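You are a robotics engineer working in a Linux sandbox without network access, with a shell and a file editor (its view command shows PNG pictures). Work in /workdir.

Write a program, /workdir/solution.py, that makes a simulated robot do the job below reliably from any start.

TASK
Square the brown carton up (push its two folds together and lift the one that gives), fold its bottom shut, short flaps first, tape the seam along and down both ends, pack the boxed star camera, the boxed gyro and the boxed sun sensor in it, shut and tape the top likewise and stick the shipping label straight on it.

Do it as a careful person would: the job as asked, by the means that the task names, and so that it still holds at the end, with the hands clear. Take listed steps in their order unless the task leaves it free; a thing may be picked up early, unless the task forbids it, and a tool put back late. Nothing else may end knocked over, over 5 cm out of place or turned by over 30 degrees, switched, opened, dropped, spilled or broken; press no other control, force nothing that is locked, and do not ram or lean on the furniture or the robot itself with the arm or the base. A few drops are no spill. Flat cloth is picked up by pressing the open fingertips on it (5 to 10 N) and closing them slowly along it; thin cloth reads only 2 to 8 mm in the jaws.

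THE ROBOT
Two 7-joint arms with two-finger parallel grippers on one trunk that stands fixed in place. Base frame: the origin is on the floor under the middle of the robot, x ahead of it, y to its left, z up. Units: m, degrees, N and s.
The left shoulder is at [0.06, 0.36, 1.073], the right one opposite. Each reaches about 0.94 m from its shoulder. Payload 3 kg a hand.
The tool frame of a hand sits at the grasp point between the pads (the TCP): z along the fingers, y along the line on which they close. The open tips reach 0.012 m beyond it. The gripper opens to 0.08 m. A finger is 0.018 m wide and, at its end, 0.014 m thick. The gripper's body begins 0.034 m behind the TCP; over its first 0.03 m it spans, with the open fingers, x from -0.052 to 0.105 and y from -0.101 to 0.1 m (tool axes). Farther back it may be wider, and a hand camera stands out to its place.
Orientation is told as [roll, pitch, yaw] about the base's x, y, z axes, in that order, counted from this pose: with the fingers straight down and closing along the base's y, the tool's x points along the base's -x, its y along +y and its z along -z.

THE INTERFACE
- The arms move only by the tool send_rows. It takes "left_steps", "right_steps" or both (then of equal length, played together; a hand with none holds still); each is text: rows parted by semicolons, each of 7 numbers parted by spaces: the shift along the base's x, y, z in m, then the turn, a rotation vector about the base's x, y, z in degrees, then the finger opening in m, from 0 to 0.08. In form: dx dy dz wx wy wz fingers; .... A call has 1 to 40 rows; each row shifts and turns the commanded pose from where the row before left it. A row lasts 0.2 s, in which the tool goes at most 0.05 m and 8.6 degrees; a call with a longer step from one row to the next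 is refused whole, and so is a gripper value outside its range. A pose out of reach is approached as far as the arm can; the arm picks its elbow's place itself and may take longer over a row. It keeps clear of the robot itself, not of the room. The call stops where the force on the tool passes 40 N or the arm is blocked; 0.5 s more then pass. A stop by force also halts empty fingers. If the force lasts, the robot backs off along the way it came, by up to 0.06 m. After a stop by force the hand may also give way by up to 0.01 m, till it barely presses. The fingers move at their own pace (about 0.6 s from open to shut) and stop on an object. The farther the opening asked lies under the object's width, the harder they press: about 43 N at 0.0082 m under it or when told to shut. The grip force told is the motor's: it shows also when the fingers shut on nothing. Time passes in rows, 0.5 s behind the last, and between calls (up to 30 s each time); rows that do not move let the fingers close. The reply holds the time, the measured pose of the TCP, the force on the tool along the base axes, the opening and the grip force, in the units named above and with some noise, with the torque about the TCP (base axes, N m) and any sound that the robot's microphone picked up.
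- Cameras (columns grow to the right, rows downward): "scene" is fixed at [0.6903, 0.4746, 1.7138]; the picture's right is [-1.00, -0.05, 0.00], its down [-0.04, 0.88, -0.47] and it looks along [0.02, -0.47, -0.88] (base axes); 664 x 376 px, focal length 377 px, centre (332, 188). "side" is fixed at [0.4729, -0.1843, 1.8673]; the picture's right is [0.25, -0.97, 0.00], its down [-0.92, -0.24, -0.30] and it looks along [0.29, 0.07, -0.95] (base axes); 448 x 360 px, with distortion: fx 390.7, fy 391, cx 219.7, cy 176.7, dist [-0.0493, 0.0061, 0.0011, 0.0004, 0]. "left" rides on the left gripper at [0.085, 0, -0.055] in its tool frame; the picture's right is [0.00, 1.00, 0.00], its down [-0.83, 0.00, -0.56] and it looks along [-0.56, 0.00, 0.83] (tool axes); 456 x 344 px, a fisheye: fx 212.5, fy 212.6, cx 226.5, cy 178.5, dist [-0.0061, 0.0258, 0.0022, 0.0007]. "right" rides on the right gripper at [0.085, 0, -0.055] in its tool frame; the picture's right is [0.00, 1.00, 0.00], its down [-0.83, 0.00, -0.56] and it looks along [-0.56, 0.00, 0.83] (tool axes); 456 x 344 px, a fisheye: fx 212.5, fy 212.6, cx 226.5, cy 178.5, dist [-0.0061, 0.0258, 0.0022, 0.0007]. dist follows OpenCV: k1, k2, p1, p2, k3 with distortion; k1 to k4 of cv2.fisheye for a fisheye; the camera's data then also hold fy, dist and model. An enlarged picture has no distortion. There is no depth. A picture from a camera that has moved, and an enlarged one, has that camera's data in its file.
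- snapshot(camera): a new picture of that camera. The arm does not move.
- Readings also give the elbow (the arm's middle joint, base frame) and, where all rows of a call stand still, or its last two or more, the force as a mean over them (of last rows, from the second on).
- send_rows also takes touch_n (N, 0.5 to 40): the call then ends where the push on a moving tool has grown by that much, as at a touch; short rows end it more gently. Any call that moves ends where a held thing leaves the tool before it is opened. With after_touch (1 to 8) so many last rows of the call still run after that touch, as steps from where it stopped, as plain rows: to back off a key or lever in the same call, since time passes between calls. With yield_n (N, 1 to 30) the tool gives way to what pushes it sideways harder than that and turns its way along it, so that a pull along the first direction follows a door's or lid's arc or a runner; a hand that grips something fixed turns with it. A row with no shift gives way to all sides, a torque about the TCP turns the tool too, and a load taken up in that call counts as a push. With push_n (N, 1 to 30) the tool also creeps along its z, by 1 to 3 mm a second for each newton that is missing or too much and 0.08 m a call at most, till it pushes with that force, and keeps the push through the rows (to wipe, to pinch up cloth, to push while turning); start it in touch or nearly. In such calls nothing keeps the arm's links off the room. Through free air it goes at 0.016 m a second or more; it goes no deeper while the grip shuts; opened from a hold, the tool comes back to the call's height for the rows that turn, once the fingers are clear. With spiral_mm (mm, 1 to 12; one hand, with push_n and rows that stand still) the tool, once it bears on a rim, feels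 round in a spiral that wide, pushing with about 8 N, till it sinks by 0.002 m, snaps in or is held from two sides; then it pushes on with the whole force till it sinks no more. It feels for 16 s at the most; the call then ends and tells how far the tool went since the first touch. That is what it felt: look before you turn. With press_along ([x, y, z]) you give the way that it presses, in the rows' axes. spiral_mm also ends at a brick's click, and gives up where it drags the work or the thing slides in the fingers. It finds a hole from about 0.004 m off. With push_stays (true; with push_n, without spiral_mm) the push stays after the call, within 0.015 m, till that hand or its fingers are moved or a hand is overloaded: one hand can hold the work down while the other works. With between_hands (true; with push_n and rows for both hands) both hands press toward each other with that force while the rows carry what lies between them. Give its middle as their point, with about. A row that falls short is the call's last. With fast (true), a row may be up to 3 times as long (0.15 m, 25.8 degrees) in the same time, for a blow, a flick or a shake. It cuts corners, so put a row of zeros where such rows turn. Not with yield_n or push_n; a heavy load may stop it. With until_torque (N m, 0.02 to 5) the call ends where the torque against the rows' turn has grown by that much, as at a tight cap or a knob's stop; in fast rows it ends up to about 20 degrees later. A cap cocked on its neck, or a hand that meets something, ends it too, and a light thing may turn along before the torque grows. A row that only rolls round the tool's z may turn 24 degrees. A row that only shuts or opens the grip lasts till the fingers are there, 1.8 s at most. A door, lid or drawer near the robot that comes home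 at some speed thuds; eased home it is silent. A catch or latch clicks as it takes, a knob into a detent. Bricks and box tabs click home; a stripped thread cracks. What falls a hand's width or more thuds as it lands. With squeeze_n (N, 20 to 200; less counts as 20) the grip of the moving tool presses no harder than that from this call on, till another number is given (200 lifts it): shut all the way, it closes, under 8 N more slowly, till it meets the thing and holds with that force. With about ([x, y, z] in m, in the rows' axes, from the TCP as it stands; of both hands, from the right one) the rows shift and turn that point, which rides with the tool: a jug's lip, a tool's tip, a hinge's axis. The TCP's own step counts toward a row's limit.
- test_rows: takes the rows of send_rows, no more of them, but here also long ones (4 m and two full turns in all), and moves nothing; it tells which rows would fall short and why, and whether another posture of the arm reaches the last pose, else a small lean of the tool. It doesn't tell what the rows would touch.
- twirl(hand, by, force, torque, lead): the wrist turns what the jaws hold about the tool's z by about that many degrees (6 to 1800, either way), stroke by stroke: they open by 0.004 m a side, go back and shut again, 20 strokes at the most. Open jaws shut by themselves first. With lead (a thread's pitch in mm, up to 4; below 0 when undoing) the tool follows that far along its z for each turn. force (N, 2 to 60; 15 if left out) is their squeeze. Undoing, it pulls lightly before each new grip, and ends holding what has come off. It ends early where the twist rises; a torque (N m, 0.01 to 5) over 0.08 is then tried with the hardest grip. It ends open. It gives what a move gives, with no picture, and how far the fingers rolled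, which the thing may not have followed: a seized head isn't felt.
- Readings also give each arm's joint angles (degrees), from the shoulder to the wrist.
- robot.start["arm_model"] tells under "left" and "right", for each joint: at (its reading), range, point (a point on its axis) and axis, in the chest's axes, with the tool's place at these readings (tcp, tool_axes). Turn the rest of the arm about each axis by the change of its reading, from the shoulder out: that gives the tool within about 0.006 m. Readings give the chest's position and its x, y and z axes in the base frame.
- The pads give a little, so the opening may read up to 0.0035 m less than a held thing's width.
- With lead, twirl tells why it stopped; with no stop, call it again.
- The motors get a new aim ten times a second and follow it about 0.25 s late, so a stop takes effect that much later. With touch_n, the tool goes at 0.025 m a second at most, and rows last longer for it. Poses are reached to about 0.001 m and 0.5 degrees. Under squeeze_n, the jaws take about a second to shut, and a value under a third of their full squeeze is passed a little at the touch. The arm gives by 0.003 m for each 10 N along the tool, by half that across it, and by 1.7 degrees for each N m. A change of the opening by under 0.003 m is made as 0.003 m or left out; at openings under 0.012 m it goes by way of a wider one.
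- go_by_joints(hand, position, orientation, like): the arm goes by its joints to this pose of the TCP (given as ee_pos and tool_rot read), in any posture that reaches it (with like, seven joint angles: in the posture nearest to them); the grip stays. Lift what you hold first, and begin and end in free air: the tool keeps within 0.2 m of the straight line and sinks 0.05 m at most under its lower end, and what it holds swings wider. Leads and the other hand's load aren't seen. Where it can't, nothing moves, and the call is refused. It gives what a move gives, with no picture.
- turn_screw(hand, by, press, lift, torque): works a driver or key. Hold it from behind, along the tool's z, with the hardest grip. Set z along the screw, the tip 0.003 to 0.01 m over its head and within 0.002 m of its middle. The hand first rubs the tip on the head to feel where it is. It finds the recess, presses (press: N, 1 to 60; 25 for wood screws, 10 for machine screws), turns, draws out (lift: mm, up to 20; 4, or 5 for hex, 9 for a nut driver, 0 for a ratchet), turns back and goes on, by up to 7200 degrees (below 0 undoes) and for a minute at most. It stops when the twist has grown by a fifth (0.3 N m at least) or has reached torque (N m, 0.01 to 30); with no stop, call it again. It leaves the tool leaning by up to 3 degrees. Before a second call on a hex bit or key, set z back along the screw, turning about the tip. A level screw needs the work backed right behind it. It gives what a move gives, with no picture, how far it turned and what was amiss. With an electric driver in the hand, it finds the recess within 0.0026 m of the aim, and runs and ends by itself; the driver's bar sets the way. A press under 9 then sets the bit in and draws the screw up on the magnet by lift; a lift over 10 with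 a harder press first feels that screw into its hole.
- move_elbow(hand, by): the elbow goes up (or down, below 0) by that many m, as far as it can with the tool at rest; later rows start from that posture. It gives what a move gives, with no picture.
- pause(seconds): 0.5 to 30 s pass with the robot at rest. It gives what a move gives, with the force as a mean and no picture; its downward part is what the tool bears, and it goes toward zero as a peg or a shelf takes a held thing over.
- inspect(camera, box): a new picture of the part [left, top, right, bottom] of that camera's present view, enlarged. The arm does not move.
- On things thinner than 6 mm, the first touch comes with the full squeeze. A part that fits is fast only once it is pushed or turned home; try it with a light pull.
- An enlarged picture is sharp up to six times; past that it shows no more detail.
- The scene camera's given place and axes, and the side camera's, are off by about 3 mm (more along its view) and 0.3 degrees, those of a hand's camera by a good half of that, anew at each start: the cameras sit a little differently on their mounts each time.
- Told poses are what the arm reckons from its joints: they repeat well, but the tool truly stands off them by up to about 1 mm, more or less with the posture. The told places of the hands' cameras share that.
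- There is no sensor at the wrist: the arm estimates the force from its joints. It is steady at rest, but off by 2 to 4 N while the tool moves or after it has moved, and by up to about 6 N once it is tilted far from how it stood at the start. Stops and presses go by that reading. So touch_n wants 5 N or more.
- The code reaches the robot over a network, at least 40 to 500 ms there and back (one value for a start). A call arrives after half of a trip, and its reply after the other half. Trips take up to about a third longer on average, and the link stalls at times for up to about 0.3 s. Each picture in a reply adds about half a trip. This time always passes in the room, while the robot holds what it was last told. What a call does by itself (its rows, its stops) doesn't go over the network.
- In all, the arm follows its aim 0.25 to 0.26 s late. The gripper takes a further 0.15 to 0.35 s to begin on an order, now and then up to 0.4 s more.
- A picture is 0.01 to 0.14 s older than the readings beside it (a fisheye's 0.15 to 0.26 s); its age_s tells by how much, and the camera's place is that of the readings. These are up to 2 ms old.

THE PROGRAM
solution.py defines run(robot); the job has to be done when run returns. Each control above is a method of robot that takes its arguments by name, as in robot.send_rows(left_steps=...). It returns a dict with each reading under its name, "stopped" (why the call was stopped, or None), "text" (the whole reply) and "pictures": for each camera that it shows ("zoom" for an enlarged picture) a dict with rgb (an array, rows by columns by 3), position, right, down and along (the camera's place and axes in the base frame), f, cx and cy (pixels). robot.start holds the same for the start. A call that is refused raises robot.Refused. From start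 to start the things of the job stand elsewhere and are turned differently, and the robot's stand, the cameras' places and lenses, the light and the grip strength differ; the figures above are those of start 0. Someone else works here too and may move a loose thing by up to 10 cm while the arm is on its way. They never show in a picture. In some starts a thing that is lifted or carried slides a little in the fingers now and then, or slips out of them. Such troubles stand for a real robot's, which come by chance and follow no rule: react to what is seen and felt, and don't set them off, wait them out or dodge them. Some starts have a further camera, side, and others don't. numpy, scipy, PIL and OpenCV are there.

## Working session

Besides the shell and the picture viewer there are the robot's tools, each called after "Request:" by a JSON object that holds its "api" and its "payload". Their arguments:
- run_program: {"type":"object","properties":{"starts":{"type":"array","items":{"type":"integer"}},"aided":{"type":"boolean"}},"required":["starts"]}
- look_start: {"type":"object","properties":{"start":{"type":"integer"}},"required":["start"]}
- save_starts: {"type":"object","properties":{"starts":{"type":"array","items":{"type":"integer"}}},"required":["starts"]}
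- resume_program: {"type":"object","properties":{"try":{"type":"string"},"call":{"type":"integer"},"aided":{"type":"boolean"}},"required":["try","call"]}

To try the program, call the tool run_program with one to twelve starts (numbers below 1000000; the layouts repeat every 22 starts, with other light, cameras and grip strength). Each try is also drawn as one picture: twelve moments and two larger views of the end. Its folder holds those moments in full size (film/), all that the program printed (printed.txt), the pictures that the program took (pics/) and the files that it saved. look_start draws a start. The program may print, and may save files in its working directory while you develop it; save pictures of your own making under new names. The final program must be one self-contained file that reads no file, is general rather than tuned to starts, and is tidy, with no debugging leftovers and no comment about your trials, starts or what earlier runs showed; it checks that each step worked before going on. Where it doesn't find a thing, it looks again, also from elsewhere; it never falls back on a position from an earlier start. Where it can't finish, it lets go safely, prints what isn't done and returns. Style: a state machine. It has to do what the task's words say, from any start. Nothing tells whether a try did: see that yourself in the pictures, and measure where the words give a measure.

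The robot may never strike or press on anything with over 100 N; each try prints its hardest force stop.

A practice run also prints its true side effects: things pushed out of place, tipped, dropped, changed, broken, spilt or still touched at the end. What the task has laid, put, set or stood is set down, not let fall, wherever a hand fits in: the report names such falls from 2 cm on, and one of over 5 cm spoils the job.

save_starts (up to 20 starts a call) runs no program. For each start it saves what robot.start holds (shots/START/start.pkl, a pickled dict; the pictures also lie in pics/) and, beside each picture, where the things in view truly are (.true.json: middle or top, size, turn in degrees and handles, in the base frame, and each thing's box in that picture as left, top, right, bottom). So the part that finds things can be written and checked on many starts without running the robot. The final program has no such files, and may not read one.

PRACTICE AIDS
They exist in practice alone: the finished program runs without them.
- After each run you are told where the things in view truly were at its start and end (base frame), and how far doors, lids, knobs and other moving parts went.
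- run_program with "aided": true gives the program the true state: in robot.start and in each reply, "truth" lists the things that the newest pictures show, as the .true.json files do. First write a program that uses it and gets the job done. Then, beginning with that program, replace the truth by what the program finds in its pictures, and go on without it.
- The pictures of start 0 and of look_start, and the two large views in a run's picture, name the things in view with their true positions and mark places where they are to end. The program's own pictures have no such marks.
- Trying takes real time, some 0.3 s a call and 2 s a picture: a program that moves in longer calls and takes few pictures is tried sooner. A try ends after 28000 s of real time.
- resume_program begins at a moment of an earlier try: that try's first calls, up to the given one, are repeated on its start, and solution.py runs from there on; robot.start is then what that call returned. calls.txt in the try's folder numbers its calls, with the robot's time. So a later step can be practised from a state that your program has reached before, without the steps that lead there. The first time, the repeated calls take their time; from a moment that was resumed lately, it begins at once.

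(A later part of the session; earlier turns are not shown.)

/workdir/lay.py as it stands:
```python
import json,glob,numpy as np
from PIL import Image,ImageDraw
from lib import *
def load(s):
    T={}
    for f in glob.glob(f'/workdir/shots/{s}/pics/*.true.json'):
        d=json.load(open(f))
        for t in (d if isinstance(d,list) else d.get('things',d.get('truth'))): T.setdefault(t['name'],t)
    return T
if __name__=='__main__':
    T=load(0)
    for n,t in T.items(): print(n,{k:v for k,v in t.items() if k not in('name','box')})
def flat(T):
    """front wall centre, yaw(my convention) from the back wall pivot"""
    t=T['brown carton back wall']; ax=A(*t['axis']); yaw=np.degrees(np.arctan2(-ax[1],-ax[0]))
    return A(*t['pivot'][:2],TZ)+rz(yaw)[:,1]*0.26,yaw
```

```bash
cd /workdir && cat runs/*/log.txt runs/*/printed.txt 2>/dev/null | grep -E "STOP|TEXT|heard" | sed -E 's/[-0-9.]+/#/g' | cut -c1-330 | sort | uniq -c | sort -rn | head -30; grep -E "arc|free|push|down|press|turned|set|open" runs/018_start0/log.txt | cut -c1-210; grep -E "arc|free" runs/017_start0/log.txt | cut -c1-210; grep -E "arc|free" runs/016_start0/log.txt | cut -c1-200
```

```text
      5      TEXT: ['hardest press of base, trunk or arm so far: # N', 'stops so far: #, the hardest at # N']
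      5      STOP: stopped in row # (right hand): the force on the tool changed by as much as was asked; the commanded pose now lies on the row's line, as far along as the tool got
      4       roller # # # [#  #  # # #  # #] # [#, #, #] ['heard: rip']
      4       roller # # # [#  #  #  #  #  #  #] ['heard: rip']
      3      TEXT: ["stopped in row # (right hand): the force on the tool changed by as much as was asked; the commanded pose now lies on the row's line, as far along as the tool got"]
      3      TEXT: ["right joints allow a turn about the tool's z of: [#, #]"]
      3       roller # # # [#  #  # # #  # #] ['heard: rip, rip']
      3       roller # # # [#  #  # # #  # #] ['heard: rip']
      2      TEXT: ['hardest press of base, trunk or arm so far: # N', 'stops so far: #, the hardest at # N', 'stopped in row # (left hand): the force on the tool passed its limit at # N (the readings are from after the stop); the commanded pose is now the measured one']
      2      TEXT: ['hardest press of base, trunk or arm so far: # N', 'stops so far: #']
      2      STOP: stopped in row # (right hand): the force on the tool passed its limit at # N (the readings are from after the stop); the commanded pose is now the measured one
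      2      STOP: stopped in row # (left hand): the force on the tool passed its limit at # N (the readings are from after the stop); the commanded pose is now the measured one
      2      STOP: stopped in row # (left hand): the force on the tool changed by as much as was asked; the commanded pose now lies on the row's line, as far along as the tool got
      2       roller # # # [ #   #   #  #  #   # #] ['heard: rip, snap, rip']
      1 down wall # c [#, #, #] L [#, #, #] [#, #, #] R [#, #, #] [#, #, #] STOP
      1 back wall # c [#, #, #] L [#, #, #] [#, #, #] R [#, #, #] [#, #, #] STOP
      1      TEXT: ['stops so far: #, the hardest at # N']
      1      TEXT: ['stops so far: #, the hardest at # N', 'stopped in row # (right hand): the force on the tool passed its limit at # N (the readings are from after the stop); the commanded pose is now the measured one']
      1      TEXT: ['left hand out of reach, approached as far as the arm can: row # (row #: joint # at its end (# is at the shoulder); short by # m and # degrees)', 'hardest press of base, trunk or arm so far: # N', 'stops so far: #, the hardest at # N']
      1      TEXT: ['heard: snap']
      1      TEXT: ["stopped in row # (left hand): the force on the tool changed by as much as was asked; the commanded pose now lies on the row's line, as far along as the tool got"]
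      1      TEXT: ["left joints allow a turn about the tool's z of: [#, #]", "right joints allow a turn about the tool's z of: [#, #]"]
      1      STOP: stopped in row # (left hand): the arm was blocked (hand on something outside); the commanded pose is now the measured one
      1       roller # # # [# #  # # #  # #] # [#, #, #] ['heard: rip']
      1       roller # # # [#  # # # # # #] ['heard: snap']
      1       roller # # # [#  #  # # #  # #] ['heard: snap']
      1       roller # # # [#  #  # # #  # #] ['heard: rip, rip, rip']
      1       roller # # # [#  #  # #  #  #  #] ['heard: snap']
      1       roller # # # [#  #  # #  #  #  #] ['heard: rip, rip, rip']
      1       roller # # # [#  #  #  #  #  #  #] ['heard: rip, rip']
3 t6 down left wall=2.0 c [0.746, 0.009, 0.742] -93.0 0 | L [0.7508, 0.1361, 0.7537] [-0.4, 2.5, 4.8] | R [0.7334, -0.2663, 0.7589] [0.1, -0.9, 1.2] 
4 t8 push left wall=2.0 c [0.748, 0.009, 0.742] -93.0 0 | L [0.7527, 0.1281, 0.7544] [0.7, 17.2, 4.5] | R [0.7341, -0.2586, 0.7576] [-2.4, -14.5, 4.4] 
5 t10 arc (10, 0) left wall=2.0 c [0.747, 0.009, 0.747] -93.0 3 | L [0.7523, 0.1289, 0.7543] [1.3, 18.3, 3.1] | R [0.7339, -0.2571, 0.777] [0.6, -16.1, 1.2] 
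6 t12 arc (30, 0) left wall=2.0 c [0.748, 0.015, 0.762] -93.0 11 | L [0.7531, 0.1333, 0.7542] [-1.4, 15.5, 3.0] | R [0.7346, -0.2454, 0.8273] [-0.3, -18.3, 4.1] 
7 t14 arc (55, 2) left wall=53.7 c [0.747, 0.009, 0.745] -93.0 2 | L [0.7515, 0.1315, 0.7594] [0.0, 6.1, -0.2] | R [0.7364, -0.1991, 0.8746] [-0.9, -5.1, 5.6] 
8 t17 arc (90, 15) left wall=90.7 c [0.746, 0.011, 0.774] -93.0 16 | L [0.7511, 0.1312, 0.8112] [1.1, 3.0, 0.4] | R [0.7387, -0.1409, 0.9038] [1.9, -3.9, -0.7] 
9 t20 arc (115, 32) left wall=115.5 c [0.66, 0.013, 0.809] -90.0 33 | L [0.6593, 0.1185, 0.8751] [0.5, 2.3, 1.8] | R [0.6592, -0.1094, 0.9117] [-1.2, -1.5, -1.5] 
10 t23 arc (147, 59) left wall=135.1 c [0.664, 0.041, 0.847] -90.0 61 | L [0.6641, 0.1072, 0.9485] [-2.8, 31.0, 5.9] | R [0.6634, -0.0685, 0.9059] [1.6, -31.0, -4.1] 
11 t26 arc (115, 30) left wall=116.0 c [0.66, 0.011, 0.799] -90.0 31 | L [0.6593, 0.1188, 0.8606] [-0.3, 2.2, 1.4] | R [0.6592, -0.1068, 0.9059] [-0.2, -0.8, 0.9] 
12 t28 arc (100, 14) left wall=99.3 c [0.66, 0.005, 0.77] -90.0 15 | L [0.6597, 0.1261, 0.8019] [0.0, 7.3, 4.9] | R [0.6596, -0.1221, 0.9068] [0.2, -1.4, 7.5] 
13 t30 arc (90, 8) left wall=89.4 c [0.66, 0.003, 0.758] -90.0 9 | L [0.6593, 0.1258, 0.7798] [-0.7, 5.7, 1.5] | R [0.6597, -0.1369, 0.9053] [-2.3, -3.0, 7.6] 
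14 t32 arc (85, 8) left wall=79.3 c [0.66, 0.005, 0.742] -90.0 0 | L [0.6593, 0.1409, 0.7712] [-0.6, 0.4, 2.4] | R [0.6588, -0.1681, 0.9078] [-0.6, -0.9, 0.3] 
15 t34 free left wall=79.3 c [0.66, 0.005, 0.742] -90.0 0 | L [0.6591, 0.1612, 0.8211] [-0.7, 0.1, 1.1] | R [0.6592, -0.1977, 0.928] [-0.5, -0.9, 1.1] 
19 t40 press left wall=88.7 c [0.661, 0.007, 0.742] -89.0 0 | L [0.659, 0.1332, 0.8209] [-1.8, 14.6, 4.4] | R [0.6596, -0.1237, 0.8207] [-0.8, -11.2, -0.9] 
20 t46 turned left wall=89.0 c [0.584, 0.0, 0.873] -90.0 90 | L [0.6628, 0.1275, 0.8746] [-0.7, 14.3, 2.5] | R [0.6628, -0.1293, 0.8742] [1.6, -10.5, -0.5] 
21 t47 set left wall=89.4 c [0.584, 0.0, 0.866] -90.0 90 | L [0.6632, 0.1277, 0.8672] [-2.7, 14.5, 8.2] | R [0.6635, -0.1288, 0.8687] [1.0, -11.7, 8.2] 
22 t49 open left wall=89.2 c [0.583, 0.0, 0.866] -90.0 90 | L [0.6604, 0.1473, 0.8661] [-1.7, -1.3, 2.1] | R [0.6611, -0.1493, 0.8665] [-2.0, 4.5, 0.4] 
5 arc (10, 0, 10, 10, 0.01, 0) wall 9.4 c [0.747, 0.009, 0.742] 0 L [0.753, 0.1288, 0.7537] [-0.7, 17.7, 1.4] R [0.7336, -0.2564, 0.777] [1.0, -15.6, 1.9] None
6 arc (30, 0, 10, 15, 0.005, 0) wall 29.8 c [0.747, 0.008, 0.742] 0 L [0.7522, 0.129, 0.7538] [0.6, 9.9, -1.0] R [0.7342, -0.2392, 0.8275] [-0.1, -10.4, 3.9] None
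7 arc (55, 2, 14, 20, 0.002, 0) wall 55.0 c [0.746, 0.009, 0.746] 2 L [0.7517, 0.1307, 0.76] [1.2, 5.1, -1.0] R [0.7364, -0.1989, 0.8743] [0.5, -6.7, 3.8] None
8 arc (90, 15, 28, 20, 0, -0.03) wall 90.0 c [0.745, -0.024, 0.771] 15 L [0.7499, 0.0954, 0.8059] [1.3, 4.2, 1.3] R [0.7367, -0.1784, 0.8996] [0.7, -3.6, 1.4] None
9 arc (110, 28, 32, 15, 0, -0.03) wall 111.2 c [0.744, -0.034, 0.794] 29 L [0.7488, 0.0768, 0.8517] [-0.1, 2.1, 0.0] R [0.738, -0.1603, 0.9014] [2.9, -4.8, 2.1] None
10 arc (135, 50, 36, 10, 0, -0.03) wall 135.0 c [0.744, -0.057, 0.824] 49 L [0.7474, 0.0294, 0.9133] [1.5, 12.9, -2.9] R [0.7398, -0.1582, 0.9057] [-0.9, -12.8, 9.5] None
12 arc (110, 26, 32, 15, 0, -0.03) wall 111.7 c [0.744, -0.034, 0.79] 26 L [0.7495, 0.0811, 0.8452] [0.1, 4.3, 4.9] R [0.7383, -0.1555, 0.9024] [-0.8, -2.2, 3.0] None
13 arc (90, 10, 30, 20, 0, -0.03) wall 83.8 c [0.744, -0.029, 0.742] 0 L [0.7504, 0.0986, 0.7864] [-0.1, 2.1, 1.2] R [0.7379, -0.165, 0.9011] [-1.2, 0.0, 0.3] None
14 arc (70, 4, 22, 20, 0, -0.03) wall 79.7 c [0.744, -0.029, 0.742] 0 L [0.7496, 0.1007, 0.7655] [-0.1, 2.1, 1.4] R [0.7361, -0.1998, 0.8902] [-1.5, -0.9, 0.7] None
15 arc (50, 3, 15, 20, -0.01, -0.03) wall 78.8 c [0.744, -0.029, 0.742] 0 L [0.7506, 0.1095, 0.7603] [-0.5, 0.5, 1.3] R [0.7338, -0.2512, 0.8658] [0.7, -0.1, 0.7] None
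16 free wall 78.8 c [0.744, -0.029, 0.742] 0 L [0.7512, 0.1392, 0.7904] [1.2, 0.7, 1.3] R [0.7324, -0.2807, 0.8655] [0.8, 0.5, 1.2] None
5 arc 10 wall 2.0 c [0.748, 0.009, 0.748] L [0.7527, 0.1292, 0.7543] [1.5, 16.7, 1.6] R [0.7341, -0.2568, 0.7777] [0.3, 10.7, 87.2] [0.9, -16.7, 1.0] None
6 arc 30 wall 2.1 c [0.748, 0.015, 0.763] L [0.7527, 0.133, 0.7542] [0.5, 16.2, 1.4] R [0.7347, -0.2453, 0.8294] [0.3, 15.3, 87.3] [-0.9, -19.9, 3.0] None
7 arc 55 wall 56.8 c [0.747, 0.006, 0.742] L [0.7518, 0.1292, 0.7543] [0.4, 4.7, 0.9] R [0.7365, -0.1918, 0.8798] [-0.1, 30.0, 87.3] [-2.1, -3.6, 2.3] None
8 arc 72 wall 74.6 c [0.746, 0.005, 0.744] L [0.7515, 0.1297, 0.7547] [0.0, 5.7, 0.1] R [0.7382, -0.1513, 0.8994] [0.0, 40.3, 87.4] [0.2, -7.5, 2.8] None
11 arc 85 wall 22.1 c [0.756, 0.054, 0.742] L [0.7551, 0.2211, 0.8481] [0.2, -0.1, 1.7] R [0.7393, -0.1167, 0.9044] [0.0, 40.1, 87.5] [-0.1, 0.0, 2.0] None
12 arc 100 wall 22.1 c [0.756, 0.054, 0.742] L [0.7552, 0.2212, 0.848] [0.2, 0.5, 0.9] R [0.7391, -0.0785, 0.9022] [0.1, 39.8, 87.4] [-1.3, -0.6, 1.4] None
13 arc 120 wall 22.1 c [0.756, 0.054, 0.742] L [0.7552, 0.2212, 0.8481] [0.3, 0.5, 1.0] R [0.7391, -0.0785, 0.9022] [0.1, 39.8, 87.4] [-1.3, -0.6, 1.4] None
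14 arc 135 wall 22.1 c [0.756, 0.054, 0.742] L [0.7552, 0.221, 0.8481] [0.5, 0.4, 1.2] R [0.7383, -0.0768, 0.9003] [0.0, 39.9, 87.4] [1.2, -2.5, -0.1] None
16 arc 110 wall 22.1 c [0.756, 0.054, 0.742] L [0.7554, 0.2209, 0.8479] [1.1, 2.0, 0.1] R [0.7361, -0.1381, 0.9406] [0.1, 39.8, 87.4] [-0.5, 0.3, 0.3] None
17 arc 95 wall 22.1 c [0.756, 0.054, 0.742] L [0.7554, 0.221, 0.8478] [1.1, 2.0, 0.1] R [0.7337, -0.176, 0.9488] [0.1, 39.9, 87.4] [-1.7, 0.8, 1.9] None
18 arc 85 wall 22.1 c [0.756, 0.054, 0.742] L [0.7554, 0.221, 0.8479] [1.2, 1.4, 0.0] R [0.7329, -0.2021, 0.9494] [0.1, 39.8, 87.4] [-1.7, -0.3, 0.1] None
19 arc 75 wall 22.1 c [0.756, 0.054, 0.742] L [0.7554, 0.2209, 0.8479] [1.5, 1.2, 0.5] R [0.7312, -0.2278, 0.9447] [0.1, 39.9, 87.4] [-2.9, 0.5, 0.4] None
20 free wall 22.1 c [0.756, 0.054, 0.742] L [0.7554, 0.2208, 0.8474] [-0.3, -0.4, 1.6] R [0.7292, -0.2747, 0.9888] [0.0, 19.9, 87.8] [0.7, 1.4, -0.8] None
```

```bash
cd /workdir && cat runs/038_start0/log.txt | cut -c1-230 | head -60; cat runs/039_start0/log.txt | cut -c1-260; cat t12.py
```

```text
cmd restored
[2 t=500.9 w=16] ready L p=[0.5858, -0.0225, 0.9804] r=[-0.1, -29.7, -19.9] F=[-1.1, 1.5, 2.9] T=[-0.11, -0.08, -0.02] g=0.0401/0.0 q=[48, 15, -13, 124, -20, 14, 35]
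[2 t=500.9 w=16] ready R p=[0.8167, -0.2657, 1.0846] r=[-90.8, 60.4, 159.4] F=[-2.1, 1.6, -7.1] T=[0.07, -0.79, -0.31] g=0.0219/42.8 q=[-47, 53, 59, 88, 61, 53, 90]
5 t505 hold back top flap=90.3 front top flap=90.1 c [0.638, -0.123, 0.792] 160.0 90 | L [0.5861, -0.0233, 0.8595] [-0.6, 1.6, 12.0] | R [0.8168, -0.2659, 1.085] [-1.9, 3.6, -6.2] 
6 t508 wall back top flap=90.3 front top flap=90.1 c [0.638, -0.123, 0.792] 160.0 90 | L [0.5859, -0.0232, 0.8595] [-3.4, 2.2, 13.3] | R [0.9098, -0.1398, 0.9357] [-1.8, -0.3, -7.9] 
      roller -0.1433 -0.0502 0.001 [-13.  83.  49.  41.  52.  54.  95.] []
7 t510 touch back top flap=87.4 front top flap=87.1 c [0.638, -0.123, 0.792] 160.0 90 | L [0.5859, -0.0232, 0.8624] [-2.9, 1.1, 8.1] | R [0.8894, -0.1329, 0.936] [-0.9, 1.0, -6.0] stopped in row 8 (right hand): the force on the to
      roller -0.124 -0.0518 0.0008 [-19.  78.  52.  56.  56.  49.  88.] ['heard: rip']
8 t512 press back top flap=90.3 front top flap=90.3 c [0.638, -0.123, 0.792] 160.0 90 | L [0.5862, -0.0234, 0.8592] [-7.0, 3.2, 15.6] | R [0.8895, -0.1336, 0.9353] [3.7, -1.3, -7.4] 
      roller -0.1238 -0.052 0.0005 [-19.  78.  52.  56.  56.  49.  88.] []
9 t514 up back top flap=90.3 front top flap=90.3 c [0.638, -0.123, 0.792] 160.0 90 | L [0.5862, -0.0234, 0.8592] [-7.0, 3.0, 15.6] | R [0.8892, -0.1336, 0.9832] [6.5, 0.4, -4.9] 
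      roller -0.1223 -0.0031 -0.0013 [-20.  73.  52.  59.  56.  48.  91.] ['heard: rip']
10 t517 corner back top flap=90.3 front top flap=90.3 c [0.638, -0.123, 0.792] 160.0 90 | L [0.5863, -0.0234, 0.8592] [-6.3, 2.5, 14.9] | R [0.8573, -0.1214, 1.0003] [-1.9, 2.6, -0.4] 
      roller -0.0946 0.0088 0.0003 [-26.  67.  56.  73.  61.  43.  83.] ['heard: rip']
11 t522 top back top flap=90.3 front top flap=90.3 c [0.638, -0.123, 0.792] 160.0 90 | L [0.5863, -0.0235, 0.8591] [-5.9, 3.0, 14.5] | R [0.7096, -0.0667, 1.0294] [0.5, 1.2, 5.6] 
      roller 0.0064 0.0083 0.0006 [-44.  60.  75. 108.  78.  27.  41.] ['heard: rip, rip, rip']
13 t528 hold2 back top flap=90.3 front top flap=90.3 c [0.638, -0.123, 0.792] 160.0 90 | L [0.6554, 0.0195, 0.8593] [-5.7, 1.8, 23.4] | R [0.709, -0.0668, 1.0292] [-2.5, 0.9, 5.9] 
      roller 0.0073 0.0082 0.0005 [-45.  60.  75. 108.  78.  27.  41.] []
14 t531 top back top flap=90.3 front top flap=90.4 c [0.638, -0.123, 0.792] 160.0 90 | L [0.6555, 0.0195, 0.8593] [-5.6, 2.1, 23.8] | R [0.574, -0.0176, 1.0308] [0.8, 2.0, 10.0] 
      roller 0.0469 0.0078 0.0011 [-52.  61.  85. 126. 109.  20. -23.] ['heard: rip, rip']
15 t534 top back top flap=90.3 front top flap=90.4 c [0.638, -0.123, 0.792] 160.0 90 | L [0.6555, 0.0195, 0.8593] [-5.5, 1.1, 23.7] | R [0.4179, 0.038, 0.9406] [-2.2, 1.9, -2.3] 
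      roller 0.1037 0.0013 -0.001 [-40.  46.  72. 145. 136.  48. -90.] ['heard: rip, rip']
16 t539 c1 back top flap=90.3 front top flap=90.3 c [0.638, -0.123, 0.792] 160.0 90 | L [0.6556, 0.0195, 0.8593] [-6.1, 2.0, 24.1] | R [0.3724, 0.0548, 0.8818] [-0.5, 2.9, -6.7] 
      roller 0.1349 -0.0179 0.0001 [ -27.   49.   59.  147.  137.   58. -110.] []
17 t540 in back top flap=90.3 front top flap=90.3 c [0.64, -0.123, 0.792] 160.0 90 | L [0.6566, 0.0191, 0.8595] [-0.7, 0.7, 23.1] | R [0.3825, 0.0505, 0.8814] [-9.1, 4.8, -7.2] 
      roller 0.1243 -0.0195 0.0003 [ -28.   48.   59.  146.  135.   57. -108.] ['heard: rip']
18 t542 down back top flap=90.3 front top flap=90.3 c [0.64, -0.123, 0.792] 160.0 90 | L [0.6567, 0.0191, 0.8595] [-0.1, 0.0, 22.7] | R [0.3826, 0.0505, 0.8355] [-8.8, 3.7, -5.3] 
      roller 0.1241 -0.0651 0.0007 [ -23.   55.   52.  142.  131.   59. -111.] ['heard: rip, snap, rip']
19 t545 tilt-55 back top flap=90.3 front top flap=90.3 c [0.641, -0.124, 0.792] 160.0 90 | L [0.6571, 0.0191, 0.8594] [0.7, -0.3, 22.5] | R [0.4301, 0.033, 0.9171] [-2.6, 2.4, -7.9] 
      roller 0.1235 -0.0634 -0.001 [-39.  51.  68. 142. 131.  46. -75.] ['heard: rip, rip']
20 t546 tilt-45 back top flap=90.3 front top flap=90.3 c [0.641, -0.124, 0.792] 160.0 90 | L [0.6571, 0.0191, 0.8594] [0.5, 0.5, 22.6] | R [0.4526, 0.0247, 0.937] [-3.3, 3.6, -6.3] 
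      roller 0.1235 -0.0624 -0.0004 [-43.  52.  72. 141. 129.  42. -62.] []
21 t547 tilt-35 back top flap=90.3 front top flap=90.3 c [0.641, -0.124, 0.792] 160.0 90 | L [0.6571, 0.0191, 0.8594] [0.6, 0.6, 22.7] | R [0.4745, 0.0171, 0.9534] [-6.7, 1.2, -6.4] 
      roller 0.128 -0.061 -0.0 [-46.  55.  75. 138. 126.  37. -51.] ['heard: snap']
22 t548 pull back top flap=90.3 front top flap=90.3 c [0.641, -0.124, 0.792] 160.0 90 | L [0.6571, 0.0191, 0.8594] [0.6, 0.2, 22.4] | R [0.4326, 0.0322, 0.9623] [-0.2, 2.8, -5.9] 
      roller 0.1725 -0.0521 -0.0007 [-46.  52.  78. 143. 134.  40. -56.] []
23 t550 away back top flap=90.3 front top flap=90.3 c [0.641, -0.124, 0.792] 160.0 90 | L [0.6571, 0.0191, 0.8594] [0.6, 1.4, 22.3] | R [0.4324, 0.0324, 1.1124] [-0.6, 1.1, -7.7] 
      roller 0.1725 0.0981 -0.0006 [-62.  48. 105. 141. 145.  24. -50.] []
24 t552 free back top flap=90.3 front top flap=90.3 c [0.641, -0.124, 0.792] 160.0 90 | L [0.6891, 0.1125, 0.9194] [-0.2, -1.1, 1.3] | R [0.4327, 0.0325, 1.1126] [-1.1, 2.6, -6.3] 
     TEXT: ['hardest press of base, trunk or arm so far: 44 N', 'stops so far: 1']
[38 t=580.5 w=226]  L p=[0.8024, 0.3107, 0.8371] r=[50.3, 0.1, -66.2] F=[-2.0, 0.6, 1.5] T=[-0.13, -0.15, -0.35] g=0.0199/0.0 q=[-1, 45, 5, 94, -106, 23, 32]
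     TEXT: ['hardest press of base, trunk or arm so far: 44 N', 'stops so far: 2, the hardest at 40 N', 'stopped in row 1 (left hand): the force on the tool passed its limit at 40 N (the readings are from after the stop); the comm
[41 t=582.7 w=233]  L p=[0.8037, 0.3118, 0.8386] r=[50.8, 0.1, -66.3] F=[-1.5, 1.2, 3.9] T=[-0.26, -0.09, -0.26] g=0.0004/43.0 q=[0, 45, 5, 94, -107, 24, 33]
     STOP: stopped in row 1 (left hand): the force on the tool passed its limit at 40 N (the readings are from after the stop); the commanded pose is now the measured one
   truth: shipping label: [0.852, 0.332, 0.827] y-67.0 t0; label feeder: [0.867, 0.339, 0.777] y-66.0 t0
     TEXT: ['hardest press of base, trunk or arm so far: 44 N', 'stops so far: 2, the hardest at 40 N']
[44 t=587.6 w=247]  L p=[0.6927, 0.2614, 0.897] r=[51.8, 0.0, -65.9] F=[-1.6, 1.4, 2.1] T=[-0.09, -0.05, -0.26] g=0.0004/43.5 q=[4, 24, 7, 119, -109, 30, 42]
   truth: shipping label: [0.728, 0.276, 0.856] y-66.0 t50; label feeder: [0.867, 0.339, 0.777] y-66.0 t0
cmd restored
[5 t=598.6 w=26]  L p=[0.6931, 0.2611, 0.8971] r=[51.9, 0.0, -66.0] F=[-2.1, 0.8, 1.5] T=[0.04, -0.19, -0.34] g=0.0004/42.7 q=[4, 24, 7, 119, -109, 30, 42]
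[5 t=598.6 w=26]  R p=[0.6504, -0.1527, 0.9399] r=[-0.1, 50.0, -110.1] F=[-0.7, 4.2, -1.8] T=[-0.49, -0.45, -0.25] g=0.05/0.0 q=[33, 20, -22, 121, 86, 46, 56]
above [0.673, -0.057, 0.925] -110.0 50 [0.884, 0.967] [-2.7, 1.9, 3.3] [-0.4, -0.4, 0.4] None [  15.   27.   18.  107. -111.   15.   23.] [ 33.  20. -22. 121.  86.  46.  56.] []
laid [0.665, -0.054, 0.862] -110.0 10 [0.844, 0.88] [-0.6, -0.4, 2.7] [-1.3, 0.0, 0.1] None [  16.   34.   16.  108. -103.   14.   15.] [ 33.  20. -22. 121.  86.  46.  56.] []
press [0.665, -0.052, 0.861] -110.0 5 [0.844, 0.877] [-1.4, 4.4, -2.2] [0.6, -5.5, 11.1] None [  16.   34.   16.  108. -104.   14.   15.] [ 35.  35. -17. 109.  97.  44.  52.] []
open [0.662, -0.051, 0.858] -111.0 2 [0.844, 0.871] [0.3, 0.1, 4.0] [-2.1, -3.8, 9.8] None [  16.   34.   16.  108. -104.   13.   15.] [ 35.  35. -17. 109.  97.  43.  52.] []
back [0.658, -0.049, 0.847] -111.0 2 [0.844, 0.849] [-0.4, 0.9, 2.0] [-1.3, -2.7, 8.9] None [  16.   32.   17.  110. -104.   13.   16.] [ 35.  35. -17. 109.  97.  43.  52.] []
back [0.658, -0.049, 0.847] -111.0 2 [0.844, 0.851] [0.4, 0.3, 2.5] [-1.7, -2.4, 9.5] None [  16.   27.   17.  115. -105.   13.   18.] [ 35.  35. -17. 109.  97.  43.  52.] []
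back [0.658, -0.049, 0.848] -111.0 1 [0.844, 0.851] [-0.1, 0.2, 1.9] [-1.0, -1.9, 8.7] None [ 15.  16.  18. 124. -96.  12.  12.] [ 36.  35. -17. 109.  97.  43.  52.] []
up [0.658, -0.049, 0.846] -111.0 0 [0.844, 0.847] [-1.9, -1.2, 2.4] [-1.3, 0.8, -1.1] None [ 52. -23. -56. 155. -46.   1. -73.] [ 36.  31. -18. 111.  94.  42.  56.] []
press2 [0.658, -0.049, 0.846] -111.0 0 [0.844, 0.847] [-2.5, 1.0, 2.9] [-0.7, 0.5, 10.1] None [ 52. -23. -55. 155. -46.   1. -72.] [ 37.  31. -15. 115. 101.  40.  48.] []
up [0.658, -0.049, 0.848] -111.0 0 [0.844, 0.851] [-2.7, -0.2, 2.1] [0.0, 0.8, -1.4] None [ 52. -23. -55. 155. -46.   1. -72.] [ 38.  24. -15. 118.  95.  38.  55.] []
from lib import *
import glob
from lay import load, flat
rows={}
def samp(c,P):
    uv=c.proj(P).reshape(-1,2); ok=(uv[:,0]>15)&(uv[:,0]<440)&(uv[:,1]>5)&(uv[:,1]<220)
    return c.rgb[uv[ok,1].astype(int),uv[ok,0].astype(int)].astype(float)
for d in sorted(glob.glob('shots/*')):
    s=int(d.split('/')[-1]); T=load(s%22); T.update(load(s%22+22))
    for h in ('left','right'):
        c=loadcam(f'{d}/pics/000_{h}')
        g=np.array([(x,y,0.74) for x in np.arange(0.55,0.9,0.02) for y in np.arange(-0.55,0.55,0.02)])
        px=samp(c,g)
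        if len(px)<50: continue
        sat=(px.max(1)-px.min(1))/px.max(1).clip(1); w=np.median(px[(sat<0.25)&(px.max(1)>70)],0)
        def add(n,P):
            p=samp(c,np.array(P))
            if len(p): rows.setdefault(n,[]).append(np.median(p/w,0))
        rows.setdefault('white',[]).append(w/100)
        cc,yaw=flat(T); add('carton',[cc+rz(yaw)@A(a,b,0.01) for a in(-.08,0,.08) for b in(-.2,-.1,0.05)])
        if 'red tape gun' in T:
            t=T['red tape gun']; G=lambda *p: A(*t['centre'][:2],0.74)+rz(t['yaw'])@A(*p)
            add('handle',[G(x,-0.017,0.04) for x in(-.13,-.1,-.06)]); add('hub',[G(0.036,0.008,0.056)]); add('roll',[G(0.036+.046*C(a),0.008+.046*S(a),0.054) for a in range(0,360,45)]); add('rollside',[G(0.036-.054*C(a),0.008+.054*S(a),0.035) for a in (-10,0,10,20)])
        for n in ('boxed star camera','boxed gyro','boxed sun sensor'):
            t=T[n]; sx,sy,sz=t['size']; add(n,[A(*t['centre'])+rz(t['yaw'])@A(a*(sx/2-.004),b*(sy/2-.004),sz/2) for a in(-1,0,1) for b in(-1,1)])
            o=unit((c.o-A(*t['centre']))*A(1,1,0)); add(n+' side',[A(*t['centre'])+o*0.02+A(0,0,dz) for dz in (-0.012,-0.008)])
        t=T['shipping label']; L=lambda a,b,z=0: A(*t['centre'])+rz(t['yaw']+90)@A(a,b,z)
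        add('feeder',[L(0.02,0.049),L(0.02,-0.049),L(0.072,0)]); add('label',[L(-0.054,0),L(-0.04,0.034),L(-0.04,-0.034)]); add('band',[L(-0.008,0.03),L(-0.008,-0.03)])
for n,r in rows.items():
    r=np.array(r); q=lambda x: np.percentile(x,[8,50,92]).round(2)
    print(f'{n:24s}',len(r),'max',q(r.max(1)),'g/r',q(r[:,1]/r[:,0]),'b/r',q(r[:,2]/r[:,0]),'b/g',q(r[:,2]/r[:,1]))
```

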